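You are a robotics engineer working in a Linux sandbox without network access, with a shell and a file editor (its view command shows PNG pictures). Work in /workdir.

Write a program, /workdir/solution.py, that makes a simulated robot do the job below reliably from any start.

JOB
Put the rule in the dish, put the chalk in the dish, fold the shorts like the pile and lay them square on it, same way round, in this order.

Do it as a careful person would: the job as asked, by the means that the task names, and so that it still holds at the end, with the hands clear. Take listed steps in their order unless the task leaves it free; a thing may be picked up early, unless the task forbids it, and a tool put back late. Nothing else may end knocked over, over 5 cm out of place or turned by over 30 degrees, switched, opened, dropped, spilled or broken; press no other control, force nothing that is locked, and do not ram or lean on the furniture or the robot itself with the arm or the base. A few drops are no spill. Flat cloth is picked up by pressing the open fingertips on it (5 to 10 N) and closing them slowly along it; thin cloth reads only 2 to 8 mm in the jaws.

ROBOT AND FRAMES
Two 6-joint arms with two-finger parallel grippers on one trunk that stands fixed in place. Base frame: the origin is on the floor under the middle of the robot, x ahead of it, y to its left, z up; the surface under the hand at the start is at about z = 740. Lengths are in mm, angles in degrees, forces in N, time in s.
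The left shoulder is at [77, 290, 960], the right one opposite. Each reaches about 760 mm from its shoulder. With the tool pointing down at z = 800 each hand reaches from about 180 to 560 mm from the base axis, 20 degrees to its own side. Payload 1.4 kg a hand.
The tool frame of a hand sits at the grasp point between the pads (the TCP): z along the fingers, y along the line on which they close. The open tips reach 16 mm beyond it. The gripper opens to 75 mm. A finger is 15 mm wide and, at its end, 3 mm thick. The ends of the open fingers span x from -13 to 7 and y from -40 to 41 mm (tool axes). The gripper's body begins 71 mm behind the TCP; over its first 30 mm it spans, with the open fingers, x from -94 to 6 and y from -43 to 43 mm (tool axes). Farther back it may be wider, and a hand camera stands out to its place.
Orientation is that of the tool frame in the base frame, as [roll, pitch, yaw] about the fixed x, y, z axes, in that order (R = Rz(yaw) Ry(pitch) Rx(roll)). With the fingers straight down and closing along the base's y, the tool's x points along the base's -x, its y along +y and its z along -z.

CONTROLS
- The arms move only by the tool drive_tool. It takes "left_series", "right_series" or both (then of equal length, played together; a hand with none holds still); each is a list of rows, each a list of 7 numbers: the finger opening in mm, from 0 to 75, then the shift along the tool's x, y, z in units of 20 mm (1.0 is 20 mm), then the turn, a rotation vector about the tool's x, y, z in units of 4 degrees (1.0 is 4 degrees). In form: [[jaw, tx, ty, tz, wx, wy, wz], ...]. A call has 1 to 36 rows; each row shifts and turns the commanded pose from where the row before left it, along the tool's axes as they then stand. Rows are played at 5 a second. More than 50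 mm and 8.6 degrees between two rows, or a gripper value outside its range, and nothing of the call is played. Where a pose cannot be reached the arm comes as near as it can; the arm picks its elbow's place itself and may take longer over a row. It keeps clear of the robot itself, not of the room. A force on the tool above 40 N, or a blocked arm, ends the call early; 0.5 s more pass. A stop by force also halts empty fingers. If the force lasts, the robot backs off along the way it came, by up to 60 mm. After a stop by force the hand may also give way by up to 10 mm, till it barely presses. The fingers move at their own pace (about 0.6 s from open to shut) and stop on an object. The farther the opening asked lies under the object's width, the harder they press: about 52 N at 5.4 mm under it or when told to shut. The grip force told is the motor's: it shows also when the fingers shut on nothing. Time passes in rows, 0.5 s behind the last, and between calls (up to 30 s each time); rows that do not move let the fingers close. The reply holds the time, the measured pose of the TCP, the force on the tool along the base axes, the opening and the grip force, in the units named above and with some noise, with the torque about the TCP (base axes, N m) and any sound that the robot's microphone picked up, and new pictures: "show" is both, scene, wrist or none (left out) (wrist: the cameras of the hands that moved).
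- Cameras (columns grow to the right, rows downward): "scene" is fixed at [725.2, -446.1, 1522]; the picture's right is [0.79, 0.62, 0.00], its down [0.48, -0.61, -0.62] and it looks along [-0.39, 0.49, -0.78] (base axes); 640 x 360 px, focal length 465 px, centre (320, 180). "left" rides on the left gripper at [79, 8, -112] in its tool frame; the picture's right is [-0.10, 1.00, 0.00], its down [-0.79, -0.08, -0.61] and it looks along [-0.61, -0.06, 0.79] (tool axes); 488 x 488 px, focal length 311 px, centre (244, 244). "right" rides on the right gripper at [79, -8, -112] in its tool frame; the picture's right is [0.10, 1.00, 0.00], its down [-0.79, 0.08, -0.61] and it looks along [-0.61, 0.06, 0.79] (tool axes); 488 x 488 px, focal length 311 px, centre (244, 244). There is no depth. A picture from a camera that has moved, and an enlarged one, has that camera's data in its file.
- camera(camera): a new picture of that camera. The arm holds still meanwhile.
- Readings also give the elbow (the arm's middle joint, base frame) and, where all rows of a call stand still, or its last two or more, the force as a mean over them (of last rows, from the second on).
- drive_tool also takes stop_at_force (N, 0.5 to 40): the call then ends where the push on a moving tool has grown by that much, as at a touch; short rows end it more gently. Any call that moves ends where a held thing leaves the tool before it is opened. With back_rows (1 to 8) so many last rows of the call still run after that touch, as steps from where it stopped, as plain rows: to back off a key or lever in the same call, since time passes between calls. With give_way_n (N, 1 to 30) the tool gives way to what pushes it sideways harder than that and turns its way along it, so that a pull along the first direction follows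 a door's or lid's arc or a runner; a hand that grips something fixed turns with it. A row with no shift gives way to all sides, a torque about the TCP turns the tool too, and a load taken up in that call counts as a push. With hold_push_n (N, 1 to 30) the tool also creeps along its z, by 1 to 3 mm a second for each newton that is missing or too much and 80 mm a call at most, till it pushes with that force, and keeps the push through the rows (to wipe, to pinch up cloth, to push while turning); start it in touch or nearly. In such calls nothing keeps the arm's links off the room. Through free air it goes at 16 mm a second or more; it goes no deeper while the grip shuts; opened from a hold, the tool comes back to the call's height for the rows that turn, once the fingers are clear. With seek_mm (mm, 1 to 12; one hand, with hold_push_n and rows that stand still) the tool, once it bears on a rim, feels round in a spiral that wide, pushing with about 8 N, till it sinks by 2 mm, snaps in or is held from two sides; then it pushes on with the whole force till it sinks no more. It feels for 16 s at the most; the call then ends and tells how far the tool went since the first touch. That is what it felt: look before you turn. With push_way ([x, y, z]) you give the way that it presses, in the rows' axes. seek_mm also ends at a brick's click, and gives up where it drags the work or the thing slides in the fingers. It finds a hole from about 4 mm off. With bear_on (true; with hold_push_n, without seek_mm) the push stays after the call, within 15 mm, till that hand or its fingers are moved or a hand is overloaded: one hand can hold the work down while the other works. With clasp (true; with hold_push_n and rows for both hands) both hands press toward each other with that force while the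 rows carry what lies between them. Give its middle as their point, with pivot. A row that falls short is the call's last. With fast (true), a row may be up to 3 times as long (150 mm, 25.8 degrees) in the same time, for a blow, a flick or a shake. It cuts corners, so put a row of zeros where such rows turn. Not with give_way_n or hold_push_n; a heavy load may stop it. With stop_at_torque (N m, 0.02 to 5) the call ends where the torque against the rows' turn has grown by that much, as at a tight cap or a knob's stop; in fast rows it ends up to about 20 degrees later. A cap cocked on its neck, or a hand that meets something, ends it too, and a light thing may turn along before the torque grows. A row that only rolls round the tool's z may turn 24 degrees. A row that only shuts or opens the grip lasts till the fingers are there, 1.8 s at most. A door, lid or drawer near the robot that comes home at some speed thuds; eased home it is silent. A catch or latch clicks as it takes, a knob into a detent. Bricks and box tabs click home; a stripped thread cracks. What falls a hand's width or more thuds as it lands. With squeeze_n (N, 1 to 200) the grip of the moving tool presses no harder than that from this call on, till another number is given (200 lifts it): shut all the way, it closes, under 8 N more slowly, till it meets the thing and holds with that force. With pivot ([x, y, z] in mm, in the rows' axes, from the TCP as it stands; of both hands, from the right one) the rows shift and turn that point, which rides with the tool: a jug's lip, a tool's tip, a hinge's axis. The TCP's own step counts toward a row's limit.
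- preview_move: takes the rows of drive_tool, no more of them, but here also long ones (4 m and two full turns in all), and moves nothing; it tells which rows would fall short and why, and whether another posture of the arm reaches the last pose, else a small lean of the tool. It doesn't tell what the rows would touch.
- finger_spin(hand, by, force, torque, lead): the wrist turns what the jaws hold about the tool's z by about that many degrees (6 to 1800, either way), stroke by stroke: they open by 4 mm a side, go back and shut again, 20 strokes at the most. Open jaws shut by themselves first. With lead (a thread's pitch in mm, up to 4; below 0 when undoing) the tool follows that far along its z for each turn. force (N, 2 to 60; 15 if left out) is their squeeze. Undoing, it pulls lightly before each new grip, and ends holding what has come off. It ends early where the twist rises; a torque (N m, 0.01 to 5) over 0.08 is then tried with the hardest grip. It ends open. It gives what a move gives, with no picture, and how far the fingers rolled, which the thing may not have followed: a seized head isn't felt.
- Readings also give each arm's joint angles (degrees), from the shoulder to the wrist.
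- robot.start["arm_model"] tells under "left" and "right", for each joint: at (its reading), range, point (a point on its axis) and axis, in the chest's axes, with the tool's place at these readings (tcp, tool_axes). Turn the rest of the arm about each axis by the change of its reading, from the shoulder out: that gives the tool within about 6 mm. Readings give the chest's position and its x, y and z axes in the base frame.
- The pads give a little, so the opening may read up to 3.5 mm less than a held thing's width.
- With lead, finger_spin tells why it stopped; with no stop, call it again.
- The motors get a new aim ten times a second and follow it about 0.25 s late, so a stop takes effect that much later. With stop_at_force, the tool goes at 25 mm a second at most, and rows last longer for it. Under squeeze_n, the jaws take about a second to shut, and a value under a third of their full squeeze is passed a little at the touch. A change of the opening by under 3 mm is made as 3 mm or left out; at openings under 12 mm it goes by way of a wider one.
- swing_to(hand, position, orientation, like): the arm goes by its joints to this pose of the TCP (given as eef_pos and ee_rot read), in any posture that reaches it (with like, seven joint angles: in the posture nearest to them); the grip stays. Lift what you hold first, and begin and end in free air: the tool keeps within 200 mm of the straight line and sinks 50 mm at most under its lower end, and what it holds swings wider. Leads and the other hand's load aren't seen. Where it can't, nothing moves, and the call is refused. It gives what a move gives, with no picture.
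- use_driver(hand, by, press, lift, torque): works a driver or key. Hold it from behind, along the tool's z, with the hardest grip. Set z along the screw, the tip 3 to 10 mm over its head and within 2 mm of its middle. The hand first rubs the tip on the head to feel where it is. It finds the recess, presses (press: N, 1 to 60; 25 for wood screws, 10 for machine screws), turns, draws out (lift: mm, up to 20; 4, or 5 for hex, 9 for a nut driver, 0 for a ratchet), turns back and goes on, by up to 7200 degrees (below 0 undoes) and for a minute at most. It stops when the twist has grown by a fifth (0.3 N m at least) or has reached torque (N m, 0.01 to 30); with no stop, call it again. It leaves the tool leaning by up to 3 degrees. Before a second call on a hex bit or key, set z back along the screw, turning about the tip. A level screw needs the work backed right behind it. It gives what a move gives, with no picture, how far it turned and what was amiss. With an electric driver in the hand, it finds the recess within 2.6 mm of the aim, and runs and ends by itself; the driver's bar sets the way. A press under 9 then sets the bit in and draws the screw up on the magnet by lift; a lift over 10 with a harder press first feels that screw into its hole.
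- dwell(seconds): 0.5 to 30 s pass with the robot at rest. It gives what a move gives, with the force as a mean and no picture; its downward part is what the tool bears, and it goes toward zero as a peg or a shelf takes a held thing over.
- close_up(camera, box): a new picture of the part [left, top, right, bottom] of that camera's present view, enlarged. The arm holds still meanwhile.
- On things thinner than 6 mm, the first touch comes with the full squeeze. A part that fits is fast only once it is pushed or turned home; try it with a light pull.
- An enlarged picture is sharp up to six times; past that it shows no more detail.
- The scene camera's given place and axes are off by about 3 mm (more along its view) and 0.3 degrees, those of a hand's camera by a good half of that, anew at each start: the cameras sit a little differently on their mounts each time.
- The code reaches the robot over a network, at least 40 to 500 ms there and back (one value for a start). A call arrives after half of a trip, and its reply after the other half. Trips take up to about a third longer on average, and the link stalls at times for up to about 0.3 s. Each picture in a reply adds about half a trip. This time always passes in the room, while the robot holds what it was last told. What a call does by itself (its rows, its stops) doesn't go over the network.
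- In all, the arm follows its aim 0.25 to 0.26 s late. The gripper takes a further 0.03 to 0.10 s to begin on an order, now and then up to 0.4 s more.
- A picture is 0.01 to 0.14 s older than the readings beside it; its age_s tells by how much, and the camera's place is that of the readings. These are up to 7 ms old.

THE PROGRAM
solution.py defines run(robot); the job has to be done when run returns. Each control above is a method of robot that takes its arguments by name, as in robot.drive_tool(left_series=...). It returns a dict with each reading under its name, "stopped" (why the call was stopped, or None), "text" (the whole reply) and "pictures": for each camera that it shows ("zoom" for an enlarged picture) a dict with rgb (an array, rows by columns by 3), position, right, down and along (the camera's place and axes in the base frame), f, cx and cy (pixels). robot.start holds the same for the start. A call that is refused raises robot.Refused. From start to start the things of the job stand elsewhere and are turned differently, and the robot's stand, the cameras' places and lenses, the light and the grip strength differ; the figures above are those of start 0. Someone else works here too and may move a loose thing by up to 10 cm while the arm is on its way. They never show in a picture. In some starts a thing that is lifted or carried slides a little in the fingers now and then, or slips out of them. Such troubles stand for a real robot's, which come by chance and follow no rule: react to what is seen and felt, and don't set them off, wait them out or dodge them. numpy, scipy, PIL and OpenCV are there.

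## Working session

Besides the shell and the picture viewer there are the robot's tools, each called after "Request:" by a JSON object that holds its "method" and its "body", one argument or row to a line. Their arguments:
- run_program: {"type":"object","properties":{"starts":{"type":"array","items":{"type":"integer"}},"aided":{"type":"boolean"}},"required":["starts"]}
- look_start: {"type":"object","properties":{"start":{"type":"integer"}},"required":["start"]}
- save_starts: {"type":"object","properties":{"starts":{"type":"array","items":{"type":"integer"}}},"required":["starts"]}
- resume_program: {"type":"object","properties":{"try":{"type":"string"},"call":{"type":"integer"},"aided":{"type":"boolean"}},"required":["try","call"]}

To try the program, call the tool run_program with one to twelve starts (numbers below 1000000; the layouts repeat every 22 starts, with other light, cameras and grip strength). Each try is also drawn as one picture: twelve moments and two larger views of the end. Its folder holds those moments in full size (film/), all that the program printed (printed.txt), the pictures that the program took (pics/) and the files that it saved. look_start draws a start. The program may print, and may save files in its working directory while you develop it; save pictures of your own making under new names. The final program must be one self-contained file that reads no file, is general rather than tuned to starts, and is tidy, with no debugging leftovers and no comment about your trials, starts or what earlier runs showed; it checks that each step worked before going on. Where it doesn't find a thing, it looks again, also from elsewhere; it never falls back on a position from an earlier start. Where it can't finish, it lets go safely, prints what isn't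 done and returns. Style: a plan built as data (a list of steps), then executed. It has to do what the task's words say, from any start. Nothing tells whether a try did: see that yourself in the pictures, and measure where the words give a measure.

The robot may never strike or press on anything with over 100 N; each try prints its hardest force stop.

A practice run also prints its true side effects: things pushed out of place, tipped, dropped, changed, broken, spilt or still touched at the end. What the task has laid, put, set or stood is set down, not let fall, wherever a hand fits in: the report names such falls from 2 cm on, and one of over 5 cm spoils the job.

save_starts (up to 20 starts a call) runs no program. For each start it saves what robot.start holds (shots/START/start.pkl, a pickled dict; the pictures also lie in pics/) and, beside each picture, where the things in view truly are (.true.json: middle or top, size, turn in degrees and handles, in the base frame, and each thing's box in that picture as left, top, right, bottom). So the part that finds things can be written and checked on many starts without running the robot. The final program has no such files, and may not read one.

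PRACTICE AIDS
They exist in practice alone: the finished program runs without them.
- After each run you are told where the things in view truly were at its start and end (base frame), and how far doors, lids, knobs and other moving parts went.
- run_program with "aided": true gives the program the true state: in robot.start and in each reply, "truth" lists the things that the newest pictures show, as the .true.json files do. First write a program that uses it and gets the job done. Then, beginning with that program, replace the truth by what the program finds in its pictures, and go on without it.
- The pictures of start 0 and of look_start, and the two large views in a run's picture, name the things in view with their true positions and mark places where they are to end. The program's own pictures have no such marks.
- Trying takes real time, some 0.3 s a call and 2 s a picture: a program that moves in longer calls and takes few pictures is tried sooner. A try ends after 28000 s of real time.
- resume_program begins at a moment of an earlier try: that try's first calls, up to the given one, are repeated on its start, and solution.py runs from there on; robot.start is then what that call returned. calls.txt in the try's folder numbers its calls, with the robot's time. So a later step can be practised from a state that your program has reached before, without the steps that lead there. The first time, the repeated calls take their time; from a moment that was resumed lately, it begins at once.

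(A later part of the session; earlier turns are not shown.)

```bash
cd /workdir && cat src/d_hands.py src/e_things.py
```

```text
# ---------------------------------------------------------------- moving

class Hands:
    """Moves both arms in true poses and takes pictures."""

    def __init__(self, robot):
        self.robot, self.scene = robot, FixedCamera()
        self.arms = {side: Arm(robot.start, side) for side in SIDES}
        self.jaws = {side: 75. for side in SIDES}

    def pose(self, side):
        return self.arms[side].true(self.arms[side].joints)

    def aimed(self, side):
        """The pose that a hand was last told to take."""
        return self.arms[side].true(self.arms[side].command)

    def holds(self, side, least=1.):
        return self.jaws[side] == 0 and self.arms[side].width > least

    def look(self, *cameras):
        balls = np.vstack([arm.balls() for arm in self.arms.values()])
        return [Sight(self.robot.camera(camera=name)['pictures'][name], self.arms.get(name, self.scene), balls)
                for name in cameras]

    def look_at(self, side, target, offset):
        """Takes a picture of target from about that far off."""
        other = self.arms[SIDES[side == 'left']]
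        self.travel(**{side: self.arms[side].aim(target, target + offset, other)})
        return self.look(side)

    def play(self, rows, **options):
        """Plays rows of any number. Tells why they stopped early, if so."""
        for first in range(0, len(next(iter(rows.values()))), 36):
            reply = self.robot.drive_tool(**{side + '_series': series[first:first + 36]
                                             for side, series in rows.items()}, **options)
            for arm in self.arms.values():
                arm.read(reply)
            if reply['stopped']:
                break
        for arm in map(self.arms.get, rows):
            if reply['stopped'] or 'out of reach' in reply['text'] and np.abs(arm.joints - arm.command).max() > .07:
                arm.command = arm.joints
            elif 'hold_push_n' in options:
                arm.rebase(UP * (arm.forward(arm.joints)[0] - arm.forward(arm.command)[0]))
        return reply['stopped']

    def move(self, keys, step=30., by_joints=False, rest=0, **options):
        """Drives the hands through their lists of key poses, in step, then lets them rest for some rows."""
        keys = {side: [self.aimed(side), *poses] for side, poses in keys.items()}
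        counts = np.max([[self.arms[side].count(first, last, step, by_joints) for first, last in zip(poses, poses[1:])]
                         for side, poses in keys.items()], axis=0)
        rows = {}
        for side, poses in keys.items():
            arm, way, jaws = self.arms[side], [self.arms[side].command], []
            for first, last, count in zip(poses, poses[1:], counts):
                self.jaws[side] = self.jaws[side] if last.jaw is None else float(last.jaw)
                way += list(arm.between(first, last, count, by_joints)[1:])
                jaws += [self.jaws[side]] * count
            shifts, turns = arm.steps(way + way[-1:] * rest)
            rows[side] = np.c_[jaws + jaws[-1:] * rest, shifts / 20, turns / 4].tolist()
            arm.command = way[-1]
        return self.play(rows, **options)

    def travel(self, **goals):
        """Swings the hands through free air."""
        if self.move({side: [goal] for side, goal in goals.items()}, 38., by_joints=True):
            raise Failed('a hand was stopped on its way')

    def settle(self, step=30., **goals):
        """Goes straight to poses in free air, and makes up for what the soft joints stay behind."""
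        for _ in range(3):
            stopped = self.move({side: [goal] for side, goal in goals.items()}, step, rest=3)
            misses = {side: self.pose(side).tip - goal.tip for side, goal in goals.items()}
            if stopped or max(map(norm, misses.values())) < 4.5:
                return stopped
            for side, miss in misses.items():
                self.arms[side].rebase(.6 * miss)

    def grip(self, side, jaw, rows=4, **options):
        self.jaws[side] = float(jaw)
        return self.play({side: [[self.jaws[side]] + [0.] * 6] * rows}, **options)

    def pressing(self, side, force):
        """The options of a call in which the hand presses down with this force."""
        return dict(hold_push_n=force, push_way=(-self.pose(side).axes[2]).tolist())

    def touch(self, side, force):
        """Lets the hand sink until it bears on something."""
        for _ in range(6):
            height = self.pose(side).tip[2]
            self.grip(side, self.jaws[side], 3, **self.pressing(side, force))
            if height - self.pose(side).tip[2] < 4:
                return
        raise Failed(f'the {side} hand finds nothing under it')

    def withdraw(self, *sides):
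        """Draws open hands back along their fingers, and up."""
        self.move({side: [backed(self.aimed(side), 40, 15), backed(self.aimed(side), 60, 70)] for side in sides})

    def park(self, *sides):
        self.travel(**{side: Pose(np.array(PARKED[side][:3]), tool_axes(*PARKED[side][3:]), 75) for side in sides})


# ---------------------------------------------------------------- looking the table over

class Job:
    """The hands, and what is known of the table."""

    def __init__(self, robot):
        self.hands = Hands(robot)
        self.places = {}      # last seen frame of each small thing
        self.in_dish = []     # those that have been put in the dish
        self.shorts = None    # their shape
        self.frame = None     # where they lie
        self.pile = None


def look_at_corners(hands, outline, inset=110):
    sights = []
    for side, sign in zip(SIDES, (1, -1)):
        for ahead in (-1, 1):
            corner = raised(outline[(outline @ [ahead, sign]).argmax()], TABLE)
            sights += hands.look_at(side, corner, [-inset * ahead, -inset * sign, 330])
        hands.park(side)
    return sights


def survey(job):
    """Looks the table over from many postures, which also tells how far the arms' readings are off."""
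    hands = job.hands
    hands.park(*SIDES)
    sights = hands.look('scene', *SIDES)
    for side in SIDES:
        for view in SURVEY[side]:
            hands.travel(**{side: Pose(np.array(view[:3]), tool_axes(*view[3:]), 75)})
            sights += hands.look(side)
        hands.park(side)
    calibrate(sights)
    for inset in (110, 200):
        outline = next(iter(patches(sights)), None)
        if outline is None:
            raise Failed('no cloth is to be seen')
        sights += look_at_corners(hands, outline, inset)
        tree = cKDTree(patches(sights)[0])
        calibrate(sights, lambda points: tree.query(points)[0] < 15, (12, 8, 5, 5))
        job.shorts = Shorts(patches(sights)[0])
        if job.shorts.lie_open:
            job.frame = job.shorts.frame
            for thing in (RULE, CHALK, DISH):
                job.places[thing] = spot(sights, thing)
            return
    raise Failed('the shorts do not lie open and flat with their legs toward the robot')


# ---------------------------------------------------------------- rule and chalk

Hold = namedtuple('Hold', 'pitch along')


def spot(sights, thing, z=TABLE):
    """Where the nearest of the sights that show a thing whole has it, or None."""
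    seen = [(norm(raised(frame.origin, z) - sight.place) / sight.focal, frame)
            for sight in sights for frame in [sight.box(thing, z)] if frame]
    return min(seen, key=lambda pair: pair[0])[1] if seen else None


def find(job, *things):
    """Looks for things with the empty left hand: where they were last seen, then all over the table."""
    found = {}
    for thing in things:
        last = job.places[thing]
        targets = ([last.origin] if last else []) + [(x, y) for y in (200, -50) for x in (330, 600)]
        views = [(target, offset) for target in targets for offset in ([-80, 0, 330], [60, -130, 330])]
        while thing not in found:
            if not views:
                raise Failed(f'the {thing.name} is not to be seen')
            target, offset = views.pop(0)
            sights = job.hands.look_at('left', raised(target, TABLE), offset) + job.hands.look('scene')
            found.update({other: frame for other in things for frame in [spot(sights, other)] if frame})
    job.places.update(found)


def corners_in_dish(job, thing):
    """A thing's corners in the frame of the dish, or None if it does not lie within it."""
    corners = np.array([[1, 1], [1, -1], [-1, 1], [-1, -1]]) * [thing.length / 2, thing.width / 2]
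    corners = job.places[DISH].local(job.places[thing].world(corners))
    return corners if (np.abs(corners) < [DISH.length / 2, DISH.width / 2]).all() else None


def grasp(arm, frame, z, alongs=(0,), pitch=0.):
    """The least leaning pose whose fingers close across frame, and how it holds what lies there."""
    choices = []
    for way in (frame, frame.moved(turn=180)):
        for along in alongs:
            tip = raised(way.world([along, 0]), z)
            lean = arm.lean(tip, way.angle, pitch, level=3., floor=z + 20)
            if lean:
                pose = Pose(tip, tool_axes(way.angle, *lean), None)
                twist = np.degrees(arm.solve(tip, pose.axes)[0][5])
                cost = (lean[0] - pitch) ** 2 + 3 * lean[1] ** 2 + 2 * along ** 2 + (twist / 8) ** 2
                choices.append((cost, pose, Hold(lean[0], along)))
    if not choices:
        raise Failed(f'the left hand cannot reach {frame.origin.round()}')
    return min(choices, key=lambda choice: choice[0])[1:]


def pick_up(job, thing):
    """Closes in on a thing under the hand's eye and lifts it. Tells how it is held, or None."""
    hands, arm = job.hands, job.hands.arms['left']
    alongs = np.linspace(-1, 1, 7) * (thing.length / 2 - 12)
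    floor = TABLE + (0 if corners_in_dish(job, thing) is None else DISH_FLOOR)
    for attempt in range(4):
        aimed = job.places[thing]
        pose, hold = grasp(arm, aimed, floor + GRIP_HEIGHT, alongs)
        tilt = abs(pose.axes[2, 1])
        hands.travel(left=backed(pose, 60, 60, 75))
        hands.move(dict(left=[backed(pose, 20, 20 + 40 * tilt)]), rest=2)
        sight = hands.look('left')[0]
        job.places[thing] = sight.box(thing, floor) or aimed
        if norm(job.places[thing].origin - aimed.origin) < 12:
            break
    if not sight.shows(thing, job.places[thing]):
        return None
    opening = thing.width + 28 - 12 * tilt
    pose = Pose(pose.tip + raised(job.places[thing].origin - aimed.origin, 0), pose.axes, opening)
    hands.settle(left=backed(pose, 0, 24 + tilt * opening / 2, opening))
    if not hands.move(dict(left=[backed(pose, 0, tilt * opening / 3)]), 10., stop_at_force=25):
        hands.grip('left', 0, 7, squeeze_n=30)
        lifted = backed(hands.aimed('left'), 0, CARRY_HEIGHT)
        if -5 < arm.width - thing.width < 10 and not hands.move(dict(left=[lifted]), 15.) and hands.holds('left', 10):
            return hold
    return None


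def set_down(job, thing, side, hold):
    """Carries the held thing low over the table and sets it down lengthwise on one side of the dish."""
    hands, arm = job.hands, job.hands.arms['left']
    start = hands.aimed('left')
    for _ in range(3):
        dish = job.places[DISH]
        outward_by = np.clip(PLATE[0] + DISH.length / 2 - dish.origin[0], 0, (DISH.length - thing.length) / 2 - 10)
        place = dish.moved(outward_by, side * DISH.width / 5.2)
        pose, placing = grasp(arm, place, TABLE + DISH_FLOOR + GRIP_HEIGHT, [hold.along], hold.pitch)
        dip = abs(np.sin(np.radians(hold.pitch - placing.pitch))) * (thing.length / 2 + abs(hold.along))
        stopped = hands.move(dict(left=[backed(pose, 0, CARRY_HEIGHT + dip)]), 22., by_joints=True, rest=2)
        if stopped or not hands.holds('left', 10):
            return
        if hands.look('left')[0].agrees(DISH, dish):
            job.places[thing] = place
            hands.settle(12., left=backed(pose, 0, 14 + dip))
            if dip > 4:
                # Held lightly, a slanting thing swivels flat in the fingers as its low end meets the dish.
                hands.move(dict(left=[backed(pose, 0, 3)]), 6., squeeze_n=6)
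            hands.touch('left', 4)
            return
        if hands.move(dict(left=[start]), 22., by_joints=True):
            return
        watched = hands.look_at('right', raised(dish.origin, TABLE), [40, -280, 330]) + hands.look('scene', 'left')
        job.places[DISH] = spot(watched, DISH) or dish
        hands.park('right')
    hands.touch('left', 4)


def put_in_dish(job, thing, leave_room):
    """Puts a thing in the dish, clear of what is there. With leave_room, it has to end in one half of it."""
    hands = job.hands
    for _ in range(7):
        find(job, DISH, thing, *job.in_dish)
        corners = corners_in_dish(job, thing)
        if corners is not None and (not leave_room or np.abs(corners[:, 1].mean()) > np.ptp(corners[:, 1]) / 2):
            job.in_dish.append(thing)
            return
        taken = sum(job.places[DISH].local(job.places[other].origin)[1] for other in job.in_dish)
        hold = pick_up(job, thing)
        if hold:
            set_down(job, thing, -1 if taken >= 0 else 1, hold)
        hands.grip('left', max(hands.jaws['left'], thing.width + 12))
        hands.withdraw('left')
    raise Failed(f'the {thing.name} does not get into the dish')
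```

```bash
cd /workdir && cat src/f_cloth.py
```

```text
# ---------------------------------------------------------------- folding

def pinch(hands, side, force):
    """Presses the open fingertips on cloth and closes them slowly along it."""
    hands.touch(side, force)
    hands.grip(side, 0, 5, squeeze_n=20, **hands.pressing(side, force))
    return hands.holds(side)


def carry(hands, stations, step):
    """Moves hands that hold cloth through stations (a pose for each), and makes sure that they still do."""
    keys = {side: [station[side] for station in stations] for side in stations[0]}
    if hands.move(keys, step) or not all(hands.holds(side, .3) for side in keys):
        raise Failed('the cloth has slipped out of the fingers')


def stroke(hands, side, start, shift, yaw, force):
    """Slides cloth by pressing the open fingertips on it."""
    pose = hands.arms[side].reach(start, yaw, 10, jaw=75, level=20.)
    hands.travel(**{side: backed(pose, 30, 70)})
    hands.settle(**{side: backed(pose, 0, 12)})
    hands.touch(side, force)
    goal = hands.pose(side).tip[:2] + shift
    for _ in range(4):
        left = goal - hands.pose(side).tip[:2]
        if left @ shift < 3 * norm(shift):
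            break
        pose = hands.aimed(side)
        hands.move({side: [pose._replace(tip=pose.tip + raised(left, 0))]}, 6., **hands.pressing(side, force))
    hands.move({side: [backed(hands.pose(side), 0, 5), backed(hands.pose(side), 0, 70)]}, 15.)


def locate_shorts(job):
    """Brings the places of the open shorts and of the dish beside them up to date."""
    shorts = job.shorts
    sights = look_at_corners(job.hands, job.frame.world(shorts.points))
    job.frame = track(sights, job.frame, [(shorts.points, shorts.normals)], TABLE + 4, first_gate=110)[0]
    job.places[DISH] = spot(sights, DISH) or job.places[DISH]


def waist_grip(job):
    """Where along the left side seam the right hand is to take the shorts, and how much nearer they must come."""
    for nearer in range(0, 200, 10):
        for along in job.shorts.waist - np.arange(72, 121, 16):
            tip = raised(job.frame.world([along - nearer, job.shorts.side(along) - 12]), TABLE + 18)
            lean = job.hands.arms['right'].lean(tip, job.frame.angle, 30, level=30., floor=TABLE + 28)
            if lean and abs(lean[1]) <= 2:
                return along, nearer
    raise Failed('the shorts lie out of reach')


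def hem_grip(job):
    """Where along the left side seam the left hand is to take the shorts, and how far the dish is too near."""
    corners = np.array([[1, 1], [1, -1], [-1, -1], [-1, 1]]) * [DISH.length / 2, DISH.width / 2]
    rim = job.frame.local(job.places[DISH].world(np.linspace(corners, np.roll(corners, 1, 0), 40).reshape(-1, 2)))
    along = job.shorts.hem + 55
    gap = rim[np.abs(rim[:, 0] - along) < 25, 1].min(initial=np.inf) - job.shorts.side(along)
    return along, max(FINGER_ROOM - gap, 0)


def make_room(job):
    """Slides the open shorts by their left leg till both hands can get at their left side seam."""
    job.hands.park('left')
    for _ in range(5):
        locate_shorts(job)
        lack = np.array([waist_grip(job)[1], hem_grip(job)[1]])
        print('   lack', lack, waist_grip(job), job.frame)
        if not lack.any():
            return
        shift = -np.where(lack > 0, np.minimum(.7 * lack + 14, 80), 0) @ job.frame.axes
        stroke(job.hands, 'left', raised(job.frame.world([-40, 110]), TABLE + 6), shift, job.frame.angle, 8)
    raise Failed('the hands find no room at the side of the shorts')


def take_edge(job, side, along, pitch):
    """Pinches up the left side seam. Tells how much cloth there is between the grip and the middle line."""
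    hands, shorts = job.hands, job.shorts
    for opening, depth in EDGE_BITES:
        def above(height):
            tip = raised(job.frame.world([along, shorts.side(along) - depth + opening / 2]), TABLE + height)
            return hands.arms[side].reach(tip, job.frame.angle, pitch, -2, opening, level=30., floor=TABLE + 28)

        hands.travel(**{side: backed(above(18), 30, 70, 75)})
        job.frame = track(hands.look(side), job.frame, [(shorts.points, shorts.normals)], TABLE + 4, first_gate=20,
                          trust=(6., 6., .5))[0]
        hands.settle(**{side: above(18)})
        if pinch(hands, side, 7):
            hands.move({side: [backed(hands.aimed(side), 0, 25)]}, rest=2)
            if hands.holds(side, 1.5):
                return shorts.side(along) - depth
        hands.grip(side, opening)
        hands.withdraw(side)
    raise Failed(f'the {side} hand gets no hold of the shorts')


def fold_lengthwise(job):
    """Lays the left half over the right half, by its side seam."""
    hands, shorts = job.hands, job.shorts
    along = dict(left=hem_grip(job)[0], right=waist_grip(job)[0])
    pitch = dict(left=-5, right=30)
    span = {side: take_edge(job, side, along[side], pitch[side]) for side in SIDES}

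    def grips(frame, places, rolls):
        """The poses of both hands, at places (shift along the seam, v, height) in a frame."""
        return {side: hands.arms[side].reach(raised(frame.world([along[side] + places[side][0], places[side][1]]),
                                                    TABLE + places[side][2]), frame.angle, pitch[side], roll)
                for side, roll in zip(SIDES, rolls)}

    def lifted(out, up, slope):
        """Both grips in one plane of that slope, the left one at these parts of its span."""
        way = np.array([0, np.cos(np.radians(slope)), np.sin(np.radians(slope))])
        return {side: span['left'] * np.array([0, out, up]) - (span['left'] - span[side]) * way for side in SIDES}

    def over(part):
        """That part of the way from above the middle line down to the right side seam."""
        arc = (1 + TUNE['bulge'] * part * (1 - part)) * np.array([0, -part, 1 - part])
        return {side: (span[side] - 8) * arc + part * np.array(TUNE[side]) + 20 * UP for side in SIDES}

    # Lifting the seam slides the shorts to the left, where the left hand can follow them down again.
    goal = Frame(FOLDING_PLACE, job.frame.angle)
    midway = Frame((job.frame.origin + goal.origin) / 2, goal.angle)
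    carry(hands, [grips(job.frame, lifted(1, .36, 20), (-10, 0)), grips(midway, lifted(.85, .71, 45), (-35, 0)),
                  grips(goal, lifted(.63, .95, 62), (-50, 10))], 30.)
    carry(hands, [grips(goal, over(part), (-65, TUNE['rr'] / 2)) for part in (0, .25, .5)], 25.)
    job.frame = track(hands.look(*SIDES, 'scene'), goal, [shorts.right_half()], TABLE + 4)[0]
    landing = grips(job.frame, over(1), (-50, TUNE['rr']))
    carry(hands, [grips(job.frame, over(.75), (-60, TUNE['rr'])), landing], 15.)
    hands.settle(**landing)

    # The strip that was in the jaws stands up: the open fingers stroke it outward and flat.
    opened = {side: Pose(raised(pose.tip[:2], TABLE + TUNE['h'] + 15 * abs(pose.axes[2, 1])), pose.axes, 30)
              for side, pose in landing.items()}
    hands.settle(**opened)
    hands.move({side: [pose._replace(tip=pose.tip + raised(-out * job.frame.v, up)) for out, up in ((70, 0), (80, 30))]
                for side, pose in opened.items()}, 12.)
    hands.withdraw(*SIDES)
    hands.park(*SIDES)


def locate_halved(job):
    """Finds where the halved shorts lie, and makes sure that they are halved."""
    hands, shorts = job.hands, job.shorts
    sights = []
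    for side, target, offset in (('right', [-120, -260], [60, 0]), ('right', [220, -170], [-120, -20]),
                                 ('left', [180, -20], [-100, 20]), ('left', [-100, -40], [40, 20])):
        sights += hands.look_at(side, raised(job.frame.world(target), TABLE), raised(offset @ job.frame.axes, 340))
        if target[0] * (side == 'right' or -1) > 0:
            hands.park(side)
    job.frame = track(sights, job.frame, [shorts.right_half()], TABLE + 4, first_gate=90)[0]
    outline = job.frame.local(patches(sights, TABLE + 8)[0])
    print('halved', outline.min(0), outline.max(0), [np.median(outline[(outward(outline)[:, 1] > .9) & (abs(outline[:, 0] - u) < 30), 1]) for u in (40, 140, 240)])


def fold_across(job):
    """Lifts the halved shorts by the crease till the legs hang, and lays them back on their legs."""
    hands, shorts, frame = job.hands, job.shorts, job.frame
    crease = shorts.waist - job.pile.length - 6
    legs = crease - shorts.hem
    across = dict(left=-40., right=30 - shorts.side(crease))
    pitch = dict(left=32, right=12)

    def grips(ahead, height, roll, jaw=None):
        return {side: hands.arms[side].reach(raised(frame.world([crease + ahead, across[side]]), TABLE + height),
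                                             frame.angle - 87, pitch[side], roll, jaw, level=1 + 20 * (roll == 0))
                for side in SIDES}

    hands.travel(**grips(0, 90, 0, 75))
    hands.settle(**grips(0, 28, 0))
    for side in SIDES:
        if not pinch(hands, side, 12):
            raise Failed(f'the {side} hand gets no hold of the crease')
    carry(hands, [grips(ahead * legs, height * legs, roll)
                  for ahead, height, roll in ((.14, .3, 10), (.54, .7, 40), (.92, 1.06, 65))], 20.)
    carry(hands, [grips(ahead * legs, height * legs, roll)
                  for ahead, height, roll in ((.92, .93, 65), (.7, .75, 65), (.44, .5, 60), (.09, .14, 55))], 15.)
    hands.move(dict(left=[backed(hands.aimed('left'), 0, 5, 40)]), rest=3)
    hands.withdraw('left')
    job.frame = frame.moved(u=shorts.waist - 15)
```

```bash
cd /workdir && cat src/g_pile.py src/h_plan.py; cat dev/devlib.py dev/e20.py dev/e17.py dev/mk.sh
```

```text
# ---------------------------------------------------------------- the pile
# Folded shorts have their frame where spine and waistband meet; u and v point away from them.

Pile = namedtuple('Pile', 'frame length top outline')


def straight_edges(shorts, spine=230):
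    """That much of the spine of folded shorts, and the edge of their waistband."""
    return [straight([-spine, 0], [-12, 0]), straight([0, -12], [0, 12 - shorts.side(shorts.waist - 15)])]


def measure_pile(job):
    """Finds the pile: where its top pair lies, which way round, and how long it is folded."""
    hands, height, sights = job.hands, TABLE + 24, []

    def outline():
        return next((patch for patch in patches(sights, height)
                     if job.frame.local(patch.mean(0))[1] < -job.shorts.width - 50), None)

    for target in ((430, -750), (430, -600), (620, -700), (280, -820)):
        sights += hands.look_at('right', raised(target, height), [-130, 30, 380])
        if outline() is not None:
            break
    else:
        raise Failed('the pile is not to be seen')
    for offset in ([-150, 0, 380], [-20, 80, 380]):
        sights += hands.look_at('right', raised(outline().mean(0), height), offset)
    middle, _, angle = cv2.minAreaRect(outline().astype(np.float32))
    # The folded pair leaves one corner of its rectangle empty: beside the waistband, away from the spine.
    frame = min((Frame(middle, wrap(angle + turn)) for turn in range(0, 360, 90)),
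                key=lambda frame: (frame.local(outline()) @ [1, -1]).max())
    if abs(wrap(frame.angle - job.frame.angle)) > 45:
        raise Failed('the pile is turned too far for the shorts to be laid on it the same way round')
    frame = frame.moved(*frame.local(outline()).max(0))
    for edge, offset in (([-130, -30], [-30, -100]), ([-30, -90], [-140, 0]), ([-40, -40], [-100, -90])):
        sights += hands.look_at('right', raised(frame.world(edge), height), raised(offset @ frame.axes, 330))
    frame, _, height = track(sights, frame, straight_edges(job.shorts), height, rise=6., least_slope=.05)
    local = frame.local(outline())
    job.pile = Pile(frame.moved(3, 0, 1), 3 - np.median(local[outward(local)[:, 0] < -.9, 0]), height + 8, outline())


def watch_folded(job, first_gate):
    """Brings the frame of the folded shorts up to date, with the left hand's eye."""
    target = raised(job.frame.world([-70, -30]), TABLE)
    sights = job.hands.look_at('left', target, [-30, max(60, -150 - target[1]), 330])
    job.frame = track(sights + job.hands.look('scene'), job.frame, straight_edges(job.shorts, 150), TABLE + 8,
                      doubt=4., rise=3., first_gate=first_gate, trust=(first_gate, first_gate, 4.))[0]


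def plan_tow(start, angle, grip, goal, base):
    """The way of a grip that tows folded shorts like a trailer into the goal frame: its points and their turn.

    grip is the place of the grip in the frame of the shorts.
    """
    corners = np.array([[0, 0], [-280, 0], [-280, -290], [0, -200]])

    def tow(choice):
        length, sways = choice[0] / 30, np.interp(np.linspace(0, 4, 30), range(5), choice[1:])
        turns = np.degrees(length * np.sin(np.radians(sways)) / TRAILER_LENGTH)
        pulls = np.radians(angle + np.cumsum(turns) - turns / 2 + heading(grip) + TRAILER_SKEW + sways)
        return start + length * np.cumsum(np.c_[np.cos(pulls), np.sin(pulls)], axis=0), angle + np.cumsum(turns)

    def faults(choice):
        points, angles = tow(choice)
        misses = Frame(points[-1], angles[-1]).world(corners - grip) - goal.world(corners)
        return np.r_[misses.ravel(), choice[1:] / 14, np.diff(choice[1:]) / 20,
                     np.maximum(norm(points - base) - TOW_REACH, 0) / 2]

    first = np.r_[norm(goal.world(grip) - start) + 1, np.zeros(5)]
    return tow(least_squares(faults, first, bounds=([0] + [-55] * 5, [2000] + [55] * 5), x_scale=10.).x)


def lay_on_pile(job):
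    """Tows the folded shorts by the outer end of their crease up onto the pile."""
    hands, arm, pile = job.hands, job.hands.arms['right'], job.pile
    grips = []
    for leg in range(20):
        start = hands.pose('right').tip[:2]
        if norm(job.frame.origin - pile.frame.origin) > 110:
            watch_folded(job, 25 if leg else 40)
            grips.append(job.frame.local(start))
        slant = np.mean([heading(-grip) for grip in grips[-4:]])
        grip = Frame([0, 0], slant).world([-max(map(norm, grips[-4:])), 0])
        angle = heading(job.frame.origin - start) - slant
        points, angles = plan_tow(start, angle, grip, pile.frame, arm.base)
        pace = norm(points[1] - points[0])
        count = len(points) if pace * len(points) < 70 else int(min(70 / pace, len(points) / 2))
        print('   tow', hands.robot.n(), 'grip', grip, 'to go', round(pace * len(points)), 'angle', round(angles[count - 1], 1), 'end', round(angles[-1] - pile.frame.angle, 1))
        heights = np.interp(-pile.frame.local(points)[:, 1], [-190, -40, 120, 230],
                            [TABLE + 28, TABLE + TUNE['lift'], TABLE + TUNE['lift'], pile.top + 28])
        stations = [dict(right=arm.reach(raised(point, height), angle - 88, 12, 55, floor=height + 10, room=5))
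                    for point, angle, height in list(zip(points, angles, heights))[count - 1::-int(20 / pace) - 1][::-1]]
        carry(hands, stations, 22.)
        if count == len(points):
            hands.settle(**stations[-1])
        job.frame = Frame(hands.pose('right').tip[:2], angles[count - 1]).moved(*-grip)
        if count == len(points):
            break
    hands.move(dict(right=[backed(hands.aimed('right'), 0, 5, 40)]), rest=3)
    hands.withdraw('right')
    hands.park(*SIDES)


def locate_on_pile(job):
    """Finds the folded shorts on the pile: seen aslant across them, their edges hide those below."""
    pile, height, sights = job.pile, job.pile.top + 14, []
    for edge, offset in (([-130, -40], [0, -200]), ([-40, -100], [-200, 0]), ([-60, -60], [-170, -170])):
        sights += job.hands.look_at('right', raised(pile.frame.world(edge), height), raised(offset @ pile.frame.axes, 260))
    job.frame = track(sights, pile.frame, straight_edges(job.shorts), height, rise=3., least_slope=.6)[0]
# ---------------------------------------------------------------- the plan

Step = namedtuple('Step', 'words action arguments', defaults=[()])

PLAN = [
    Step('look the table over', survey),
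    Step('put the rule in the dish', put_in_dish, (RULE, True)),
    Step('put the chalk in the dish', put_in_dish, (CHALK, False)),
    Step('make room at the side of the shorts', make_room),
    Step('fold the shorts lengthwise', fold_lengthwise),
    Step('check that fold', locate_halved),
    Step('measure the pile', measure_pile),
    Step('fold the shorts across', fold_across),
    Step('lay the shorts on the pile', lay_on_pile),
]


def let_go(hands):
    """Sets down whatever is held, and takes the hands away."""
    for side in SIDES:
        try:
            if hands.holds(side):
                hands.touch(side, 4)
                hands.grip(side, min(hands.arms[side].width + 25, 75))
            if hands.pose(side).tip[2] < TABLE + 120:
                hands.withdraw(side)
        except (Failed, hands.robot.Refused) as trouble:
            print(f'The {side} hand is not clear: {trouble}')


def run(robot):
    job = Job(robot)
    for index, step in enumerate(PLAN):
        try:
            step.action(job, *step.arguments)
        except (Failed, robot.Refused) as trouble:
            print(f'Stopped, because {trouble}. Not done: ' + '; '.join(step.words for step in PLAN[index:]) + '.')
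            let_go(job.hands)
            return
    print('The job is done.')
import pickle, time, builtins, os, traceback, copy
_log=open('my.txt','a')
def print(*a): builtins.print(*a,file=_log,flush=True)
np.set_printoptions(precision=1,suppress=True,linewidth=200)
class Log:
    def __init__(self, robot, base=0):
        self.robot = robot; self.start = robot.start; self.Refused = robot.Refused; self.base = base
        self.calls = [('start', {}, robot.start)]; self.last = robot.start; self.truth = {}; self.note(robot.start)
    def note(self, r):
        for t in r.get('truth', []): self.truth[t['name'] if t['name'] != 'folded shorts' else 'pile%d' % (t['centre'][2] > 756)] = t
    def __getattr__(self, name):
        f = getattr(self.robot, name)
        def call(**kw):
            t = time.time()
            r = f(**kw)
            r['real'] = time.time() - t
            self.calls.append((name, kw, r)); self.note(r)
            if 'left_eef_pos' in r: self.last = r
            if r.get('stopped') or 'out of reach' in r.get('text',''): print('  ! call', self.n(), r.get('stopped'), [l for l in r['text'].split('\n') if 'reach' in l])
            return r
        return call
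    def n(self): return self.base + len(self.calls) - 1
    def save(self):
        pickle.dump(self.calls, open('log.pkl', 'wb'))
def variant(tag):
    for i in range(100):
        try:
            os.close(os.open(f'/tmp/variant_{tag}_{i}', os.O_CREAT | os.O_EXCL)); return i
        except FileExistsError: pass
def start_no():
    return int(os.getcwd().split('start')[-1].split('_')[0])
Frame.__repr__ = lambda f: 'F(%.1f %.1f %.1f)' % (*f.origin, f.angle)
def _dump(o):
    if isinstance(o, dict): return ('dict', [(_dump(k), _dump(v)) for k, v in o.items()])
    if isinstance(o, list): return ('list', [_dump(v) for v in o])
    if isinstance(o, Thing): return ('thing', o.name)
    if isinstance(o, Pile): return ('pile', [_dump(v) for v in o])
    if isinstance(o, (Frame, Shorts, Arm, FixedCamera, Hands, Job)): return ('obj', type(o).__name__, _dump({k: v for k, v in vars(o).items() if k not in ('robot', 'sights')}))
    return ('raw', o)
def _load(d):
    if d[0] == 'dict': return {_load(k): _load(v) for k, v in d[1]}
    if d[0] == 'list': return [_load(v) for v in d[1]]
    if d[0] == 'thing': return dict(rule=RULE, chalk=CHALK, dish=DISH)[d[1]]
    if d[0] == 'pile': return Pile(*[_load(v) for v in d[1]])
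    if d[0] == 'obj':
        o = object.__new__(globals()[d[1]]); vars(o).update(_load(d[2])); return o
    return d[1]
def checkpoint(job, tag):
    h = job.hands; h.grip('left', h.jaws['left'], 1); r = h.robot
    pickle.dump((r.n(), _dump(job), r.truth), open('state_%d.pkl' % round(r.last['clock'] * 10), 'wb'))
    print('== checkpoint', tag, 'call', r.n(), 'clock', r.last['clock'], 'real', round(time.time() - _t0))
_t0 = time.time()
def make_job(robot):
    if robot.start['clock'] < .05: return Job(Log(robot))
    import glob
    c = robot.start['clock']
    files = [f for f in glob.glob('/workdir/runs/*_start%d/state_*.pkl' % start_no()) if abs(int(f.split('_')[-1][:-4]) / 10 - c) < .16]
    f = sorted(files)[-1]; n, d, truth = pickle.load(open(f, 'rb')); job = _load(d)
    job.hands.robot = Log(robot, n); job.hands.robot.truth = {**truth, **job.hands.robot.truth}
    for a in job.hands.arms.values(): a.read(robot.start)
    print('resumed from', f); return job
def run(robot):
    job = make_job(robot)
    try: body(job)
    except Exception: print(traceback.format_exc()[-900:])
    finally: job.hands.robot.save()
def true_frame(job, name):
    t = job.hands.robot.truth.get(name)
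    return t and Frame(t['centre'][:2], wrap(t['yaw'] + 90 * (t['size'][0] < t['size'][1]), 180))
def snap(job, centre=(450, -250, 780), half=330):
    robot = job.hands.robot
    if not hasattr(snap, 'p'): snap.p = robot.camera(camera='scene')['pictures']['scene']
    p = snap.p; d = np.array(centre) - p['position']; z = d @ p['along']
    u, v, h = p['cx'] + p['f'] * (d @ p['right']) / z, p['cy'] + p['f'] * (d @ p['down']) / z, half * p['f'] / z
    h = min(h, 179); w = h * 16 / 9; u = np.clip(u, w, 640 - w); v = np.clip(v, h, 360 - h)
    return robot.close_up(camera='scene', box=[int(u - w), int(v - h), int(u + w), int(v + h)])
def truths(job):
    T = job.hands.robot.truth
    for k in ('work shorts', 'pile1'):
        t = T.get(k)
        if t: print('   T', k, {a: (np.round(b).astype(int).tolist() if a != 'yaw' else b) for a, b in t.items() if a in ('centre', 'size', 'yaw', 'own_corners', 'corners', 'neck', 'top_z')})
_look = Hands.look
def look(self, *cameras):
    sights = _look(self, *cameras)
    for s, c, call in zip(sights, cameras, self.robot.calls[-len(cameras):]): call[2]['pictures'][c].update(true_place=s.place, true_axes=s.axes)
    return sights
Hands.look = look
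_play = Hands.play
def play(self, rows, **options):
    r = _play(self, rows, **options); self.robot.calls[-1][2]['true_tips'] = {s: (self.pose(s), self.aimed(s)) and (self.pose(s).tip, self.aimed(s).tip) for s in SIDES}; return r
Hands.play = play
_track = track; _job = [None]
def track(sights, frame, *a, **k):
    r = _track(sights, frame, *a, **k); robot = _job[0].hands.robot; t = robot.truth.get('work shorts')
    print('   track', robot.n(), frame, '->', r[0], 'sd', r[1], 'z %.1f' % r[2], 'truth', t and r[0].local(np.array(t['own_corners'] + [t['neck']])).round().astype(int).tolist()); return r
_make_job = make_job
def make_job(robot):
    _job[0] = _make_job(robot); return _job[0]
def report1(job):
    c = np.array(job.hands.robot.truth['work shorts']['own_corners']); f = job.frame
    print('S1 result hem', f.local(c[0]) - f.local(c[1]), 'waist', f.local(c[3]) - f.local(c[2]), 'z', c[:, 2], 'top', job.hands.robot.truth['work shorts']['top_z'])
def report3(job):
    T = job.hands.robot.truth; t, p = T['work shorts'], T['pile1']; f = Frame(p['centre'][:2], p['yaw'] + 90).moved(139, 158.5)
    print('RESULT pile est', f.local(job.pile.frame.origin), round(job.pile.frame.angle - f.angle, 1), 'corners', f.local(np.array(t['corners'])).round().tolist(), 'own', f.local(np.array(t['own_corners'] + [t['neck']])).round().tolist(), 'top', t['top_z'])
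TUNE = dict(bulge=.4, left=(-6, -5, 0), right=(12, -10, 0), rr=-30, h=26, lift=62)
def pile_truth(job):
    p = job.hands.robot.truth['pile1']; return Frame(p['centre'][:2], p['yaw'] + 90).moved(139, 158.5)
def report4(job, tag):
    t = job.hands.robot.truth['work shorts']; f = pile_truth(job); g = job.pile.frame
    print(tag, 'corners', f.local(np.array(t['corners'])).round().astype(int).tolist(), 'own', f.local(np.array(t['own_corners'] + [t['neck']])).round().astype(int).tolist(), 'z', [int(c[2]) for c in t['own_corners'] + [t['neck']]], 'top', t['top_z'], '| seen', g.local(job.frame.origin), round(job.frame.angle - g.angle, 1), 'pile', job.hands.robot.truth['pile1']['centre'])
def body(job):
    v = variant('a'); TUNE['lift'] = [90, 120, 150, 62][v % 4]; print('TUNE', TUNE)
    for k in range(getattr(job, 'done', 0), len(PLAN)):
        step = PLAN[k]; name = step.action.__name__
        if name == 'put_in_dish': continue
        step.action(job, *step.arguments); job.done = k + 1
        if name in ('fold_lengthwise', 'fold_across'): snap(job, (480, -170, 750), 200)
        if name == 'fold_lengthwise': report1(job)
        if name == 'fold_across': truths(job)
        print(name, job.frame, job.pile and job.pile[:3]); checkpoint(job, name)
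    g = job.pile.frame
    snap(job, (*g.world([-130, -150]), 780), 200); report3(job)
    locate_on_pile(job); report4(job, 'LAID')
    for at, shift in (([-170, -130], [20, 0]), ([-170, -130], [-15, -20]), ([-60, -70], [-15, 15])):
        stroke(job.hands, 'right', raised(g.world(at), 800), shift @ g.axes, g.angle - 45, [3, 6][v // 4 % 2])
        locate_on_pile(job); report4(job, 'STROKE %s %s' % (at, shift))
    snap(job, (*g.world([-130, -150]), 780), 200)
TUNE = dict(bulge=.4, left=(-6, -5, 0), right=(12, -10, 0), rr=-30, h=26)
def body(job):
    for k in range(getattr(job, 'done', 0), min(len(PLAN), STOP)):
        step = PLAN[k]; step.action(job, *step.arguments); job.done = k + 1; name = step.action.__name__
        if name in ('fold_lengthwise', 'fold_across'): snap(job, (480, -170, 750), 200)
        if name == 'fold_lengthwise': report1(job)
        if name == 'fold_across': truths(job)
        if name == 'lay_on_pile':
            snap(job, (*job.pile.frame.world([-130, -150]), 780), 200)
            for off in ([-130, 30, 380], [60, 200, 300]): job.hands.look_at('right', raised(job.pile.frame.world([-130, -150]), 780), off)
            report3(job)
        print(name, job.frame, job.pile and job.pile[:3]); checkpoint(job, name)
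STOP = 99
#!/bin/bash
cd /workdir; rm -f /tmp/variant_*; cat src/*.py dev/devlib.py "$@" > solution.py; python3 -m py_compile solution.py; date
```

View /workdir/start0/pics/000_scene.png

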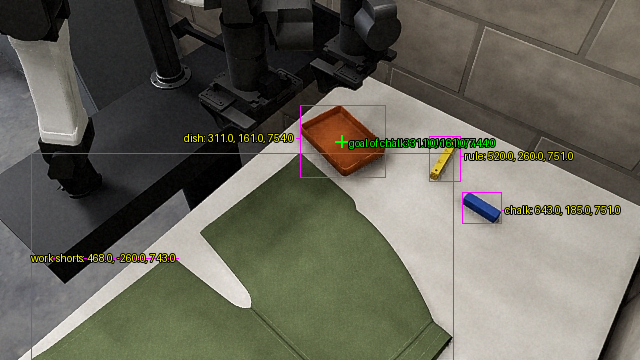

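```bash
cd /workdir && ls runs | tail -30; cat dev/ol.py dev/tl.py dev/pv.py dev/s2.py; ls runs/037_start46 runs/037_start46/film; nproc
```

```text
031_start46
032_start15
032_start3
032_start33
032_start46
033_start15
034_start15
034_start3
034_start33
034_start46
035_start15
035_start3
035_start33
035_start46
036_start10
036_start12
036_start18
036_start19
036_start20
036_start5
036_start6
036_start8
037_start0
037_start12
037_start13
037_start15
037_start18
037_start3
037_start33
037_start46
# offline helpers: rebuild the calibrated sights of a run
exec(open('/workdir/dev/off.py').read())
Frame.__repr__ = lambda f: 'F(%.1f %.1f %.1f)' % (*f.origin, f.angle)
_src=open('/workdir/dev/devlib.py').read(); exec(_src[_src.index('def _dump'):_src.index('def checkpoint')])
def states(d):
    return sorted(glob.glob(d+'/state_*.pkl'),key=lambda f:int(f.split('_')[-1][:-4]))
def loadjob(f):
    n,d,truth=pickle.load(open(f,'rb')); job=_load(d); job.n=n; job.truth=truth; return job
def sights_of(d,job):
    L=pickle.load(open(d+'/log.pkl','rb')); S={}
    for k,a in job.hands.arms.items(): a.knots=a.knots if len(a.knots)==3 else Arm(L[0][2],k).knots
    for i,(n,kw,r) in enumerate(L):
        if 'left_eef_pos' in r:
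            for a in job.hands.arms.values(): a.read(r)
        if n=='camera':
            c=kw['camera']; S[i]=Sight(r['pictures'][c],job.hands.arms.get(c,job.hands.scene),np.vstack([a.balls() for a in job.hands.arms.values()])); S[i].rgb=r['pictures'][c]['rgb']; S[i].name=c
            S[i].truth={t['name']:t for t in r.get('truth',[])}
    return L,S
def ortho(x,frame,z,half=230,res=1.):
    g=np.stack(np.meshgrid(np.arange(half,-half,-res),np.arange(half,-half,-res),indexing='ij'),-1)
    uv=x.pixels(raised(frame.world(g),z)).astype('f4'); return cv2.remap(x.rgb,uv[...,0],uv[...,1],cv2.INTER_LINEAR)
def dots(im,frame,P,color,half=230,res=1.,r=1):
    for u,v in frame.local(P): cv2.circle(im,(int((half-v)/res),int((half-u)/res)),r,color,-1)
def true_right_half(t):
    c=np.array(t['own_corners'])[:,:2]; a=heading(c[2]-c[1])-heading(np.array([291+188.,-196+315]))
    return Frame((c[1]+c[2])/2,a).moved(*(-np.array([291-188.,-196-315])/2))
exec(open('/workdir/dev/off.py').read())
d=sys.argv[1]; a,b=int(sys.argv[2]),int(sys.argv[3]); sides=sys.argv[4:] or SIDES
L=pickle.load(open(d+'/log.pkl','rb'))
for i,(n,kw,r) in enumerate(L):
    if a<=i<=b:
        s=f'{i} {n} '
        if 'left_eef_pos' in r:
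            s+=f"t{r['clock']} "
            for side in sides:
                if side+'_series' not in kw: continue
                R=Rotation.from_euler('xyz',r[side+'_ee_rot'],degrees=True).as_matrix()
                e=Rotation.from_matrix(R@np.diag([-1.,1,-1])).as_euler('ZXY',degrees=True)
                s+=f"{side[0]} n{len(kw[side+'_series'])} tip{(r[side+'_eef_pos']+16*R[:,2]).round()} ypr{np.round([e[0],-e[2],e[1]])} F{np.round(r[side+'_ft_force'])} w{r[side+'_gripper_width']} "
            s+=' '.join(k for k in kw if 'series' not in k and k!='push_way')+(' STOP' if r['stopped'] else '')
        else: s+=str(kw.get('camera'))
        print(s)
# python3 dev/pv.py run cols width call[:cam] ...
import sys,pickle,numpy as np,cv2
L=pickle.load(open(sys.argv[1]+'/log.pkl','rb')); cols,w=int(sys.argv[2]),int(sys.argv[3]); T=[]
sel=[]
for a in sys.argv[4:]:
    if '-' in a:
        a,*cam=a.split(':'); x,y=map(int,a.split('-')); sel+=[(i,c) for i in range(x,min(y+1,len(L))) for c in L[i][2].get('pictures',{}) if not cam or c in cam[0].split(',')]
    else: sel+=[(int(a),c) for c in L[int(a)][2].get('pictures',{})]
for i,c in sel:
    im=L[i][2]['pictures'][c]['rgb']; im=cv2.resize(im,(w,int(w*im.shape[0]/im.shape[1])),interpolation=cv2.INTER_AREA); cv2.putText(im,f'{i} {c}',(3,14),0,.45,(255,255,0),1); T.append(im)
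rows=[]
for k in range(0,len(T),cols):
    r=T[k:k+cols]; h=max(t.shape[0] for t in r); r=[np.pad(t,((0,h-t.shape[0]),(0,0),(0,0))) for t in r]; rows.append(np.hstack(r+[np.zeros((h,w,3),np.uint8)]*(cols-len(r))))
cv2.imwrite('/workdir/view/s.png',np.vstack(rows)[...,::-1]); print(len(T))
exec(open('/workdir/dev/ol.py').read())
import re
for d in sys.argv[1:]:
    txt=open(d+'/my.txt').read()
    try: a,b=[int(re.search(r'checkpoint %s call (\d+)'%n,txt).group(1)) for n in('measure_pile','fold_across')]
    except: continue
    job=[j for j in map(loadjob,states(d)) if j.n==a][0]; f=job.frame
    L=pickle.load(open(d+'/log.pkl','rb')); print(d,'crease %.0f'%(job.shorts.waist-job.pile.length-6))
    for i in range(a,b+6):
        n,kw,r=L[i]; t=[t for t in r.get('truth',[]) if t['name']=='work shorts']
        if t and 'true_tips' in r and (i==a or 'squeeze_n' in kw or len(kw.get('right_series',[]))>6 and r['right_gripper_width']<30 or i in(b,b+4,b+5)):
            P=np.array(t[0]['own_corners']+[t[0]['neck']]); tp=[r['true_tips'][s][0] for s in SIDES]
            print('  ',i,'L',np.r_[f.local(tp[0]),tp[0][2]-740].round(),'R',np.r_[f.local(tp[1]),tp[1][2]-740].round(),'w',r['left_gripper_width'],r['right_gripper_width'],f.local(P).round().astype(int).tolist())
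runs/037_start46:
calls.txt
film
film.png
log.pkl
my.txt
pics
printed.txt
solution.py
state_1010.pkl
state_1290.pkl
state_1981.pkl
state_2289.pkl
state_2459.pkl
state_2925.pkl
state_3506.pkl

runs/037_start46/film:
00_0s.png
01_24s.png
02_64s.png
03_89s.png
04_122s.png
05_172s.png
06_196s.png
07_279s.png
08_304s.png
09_320s.png
10_414s.png
11_450s.png
2
```

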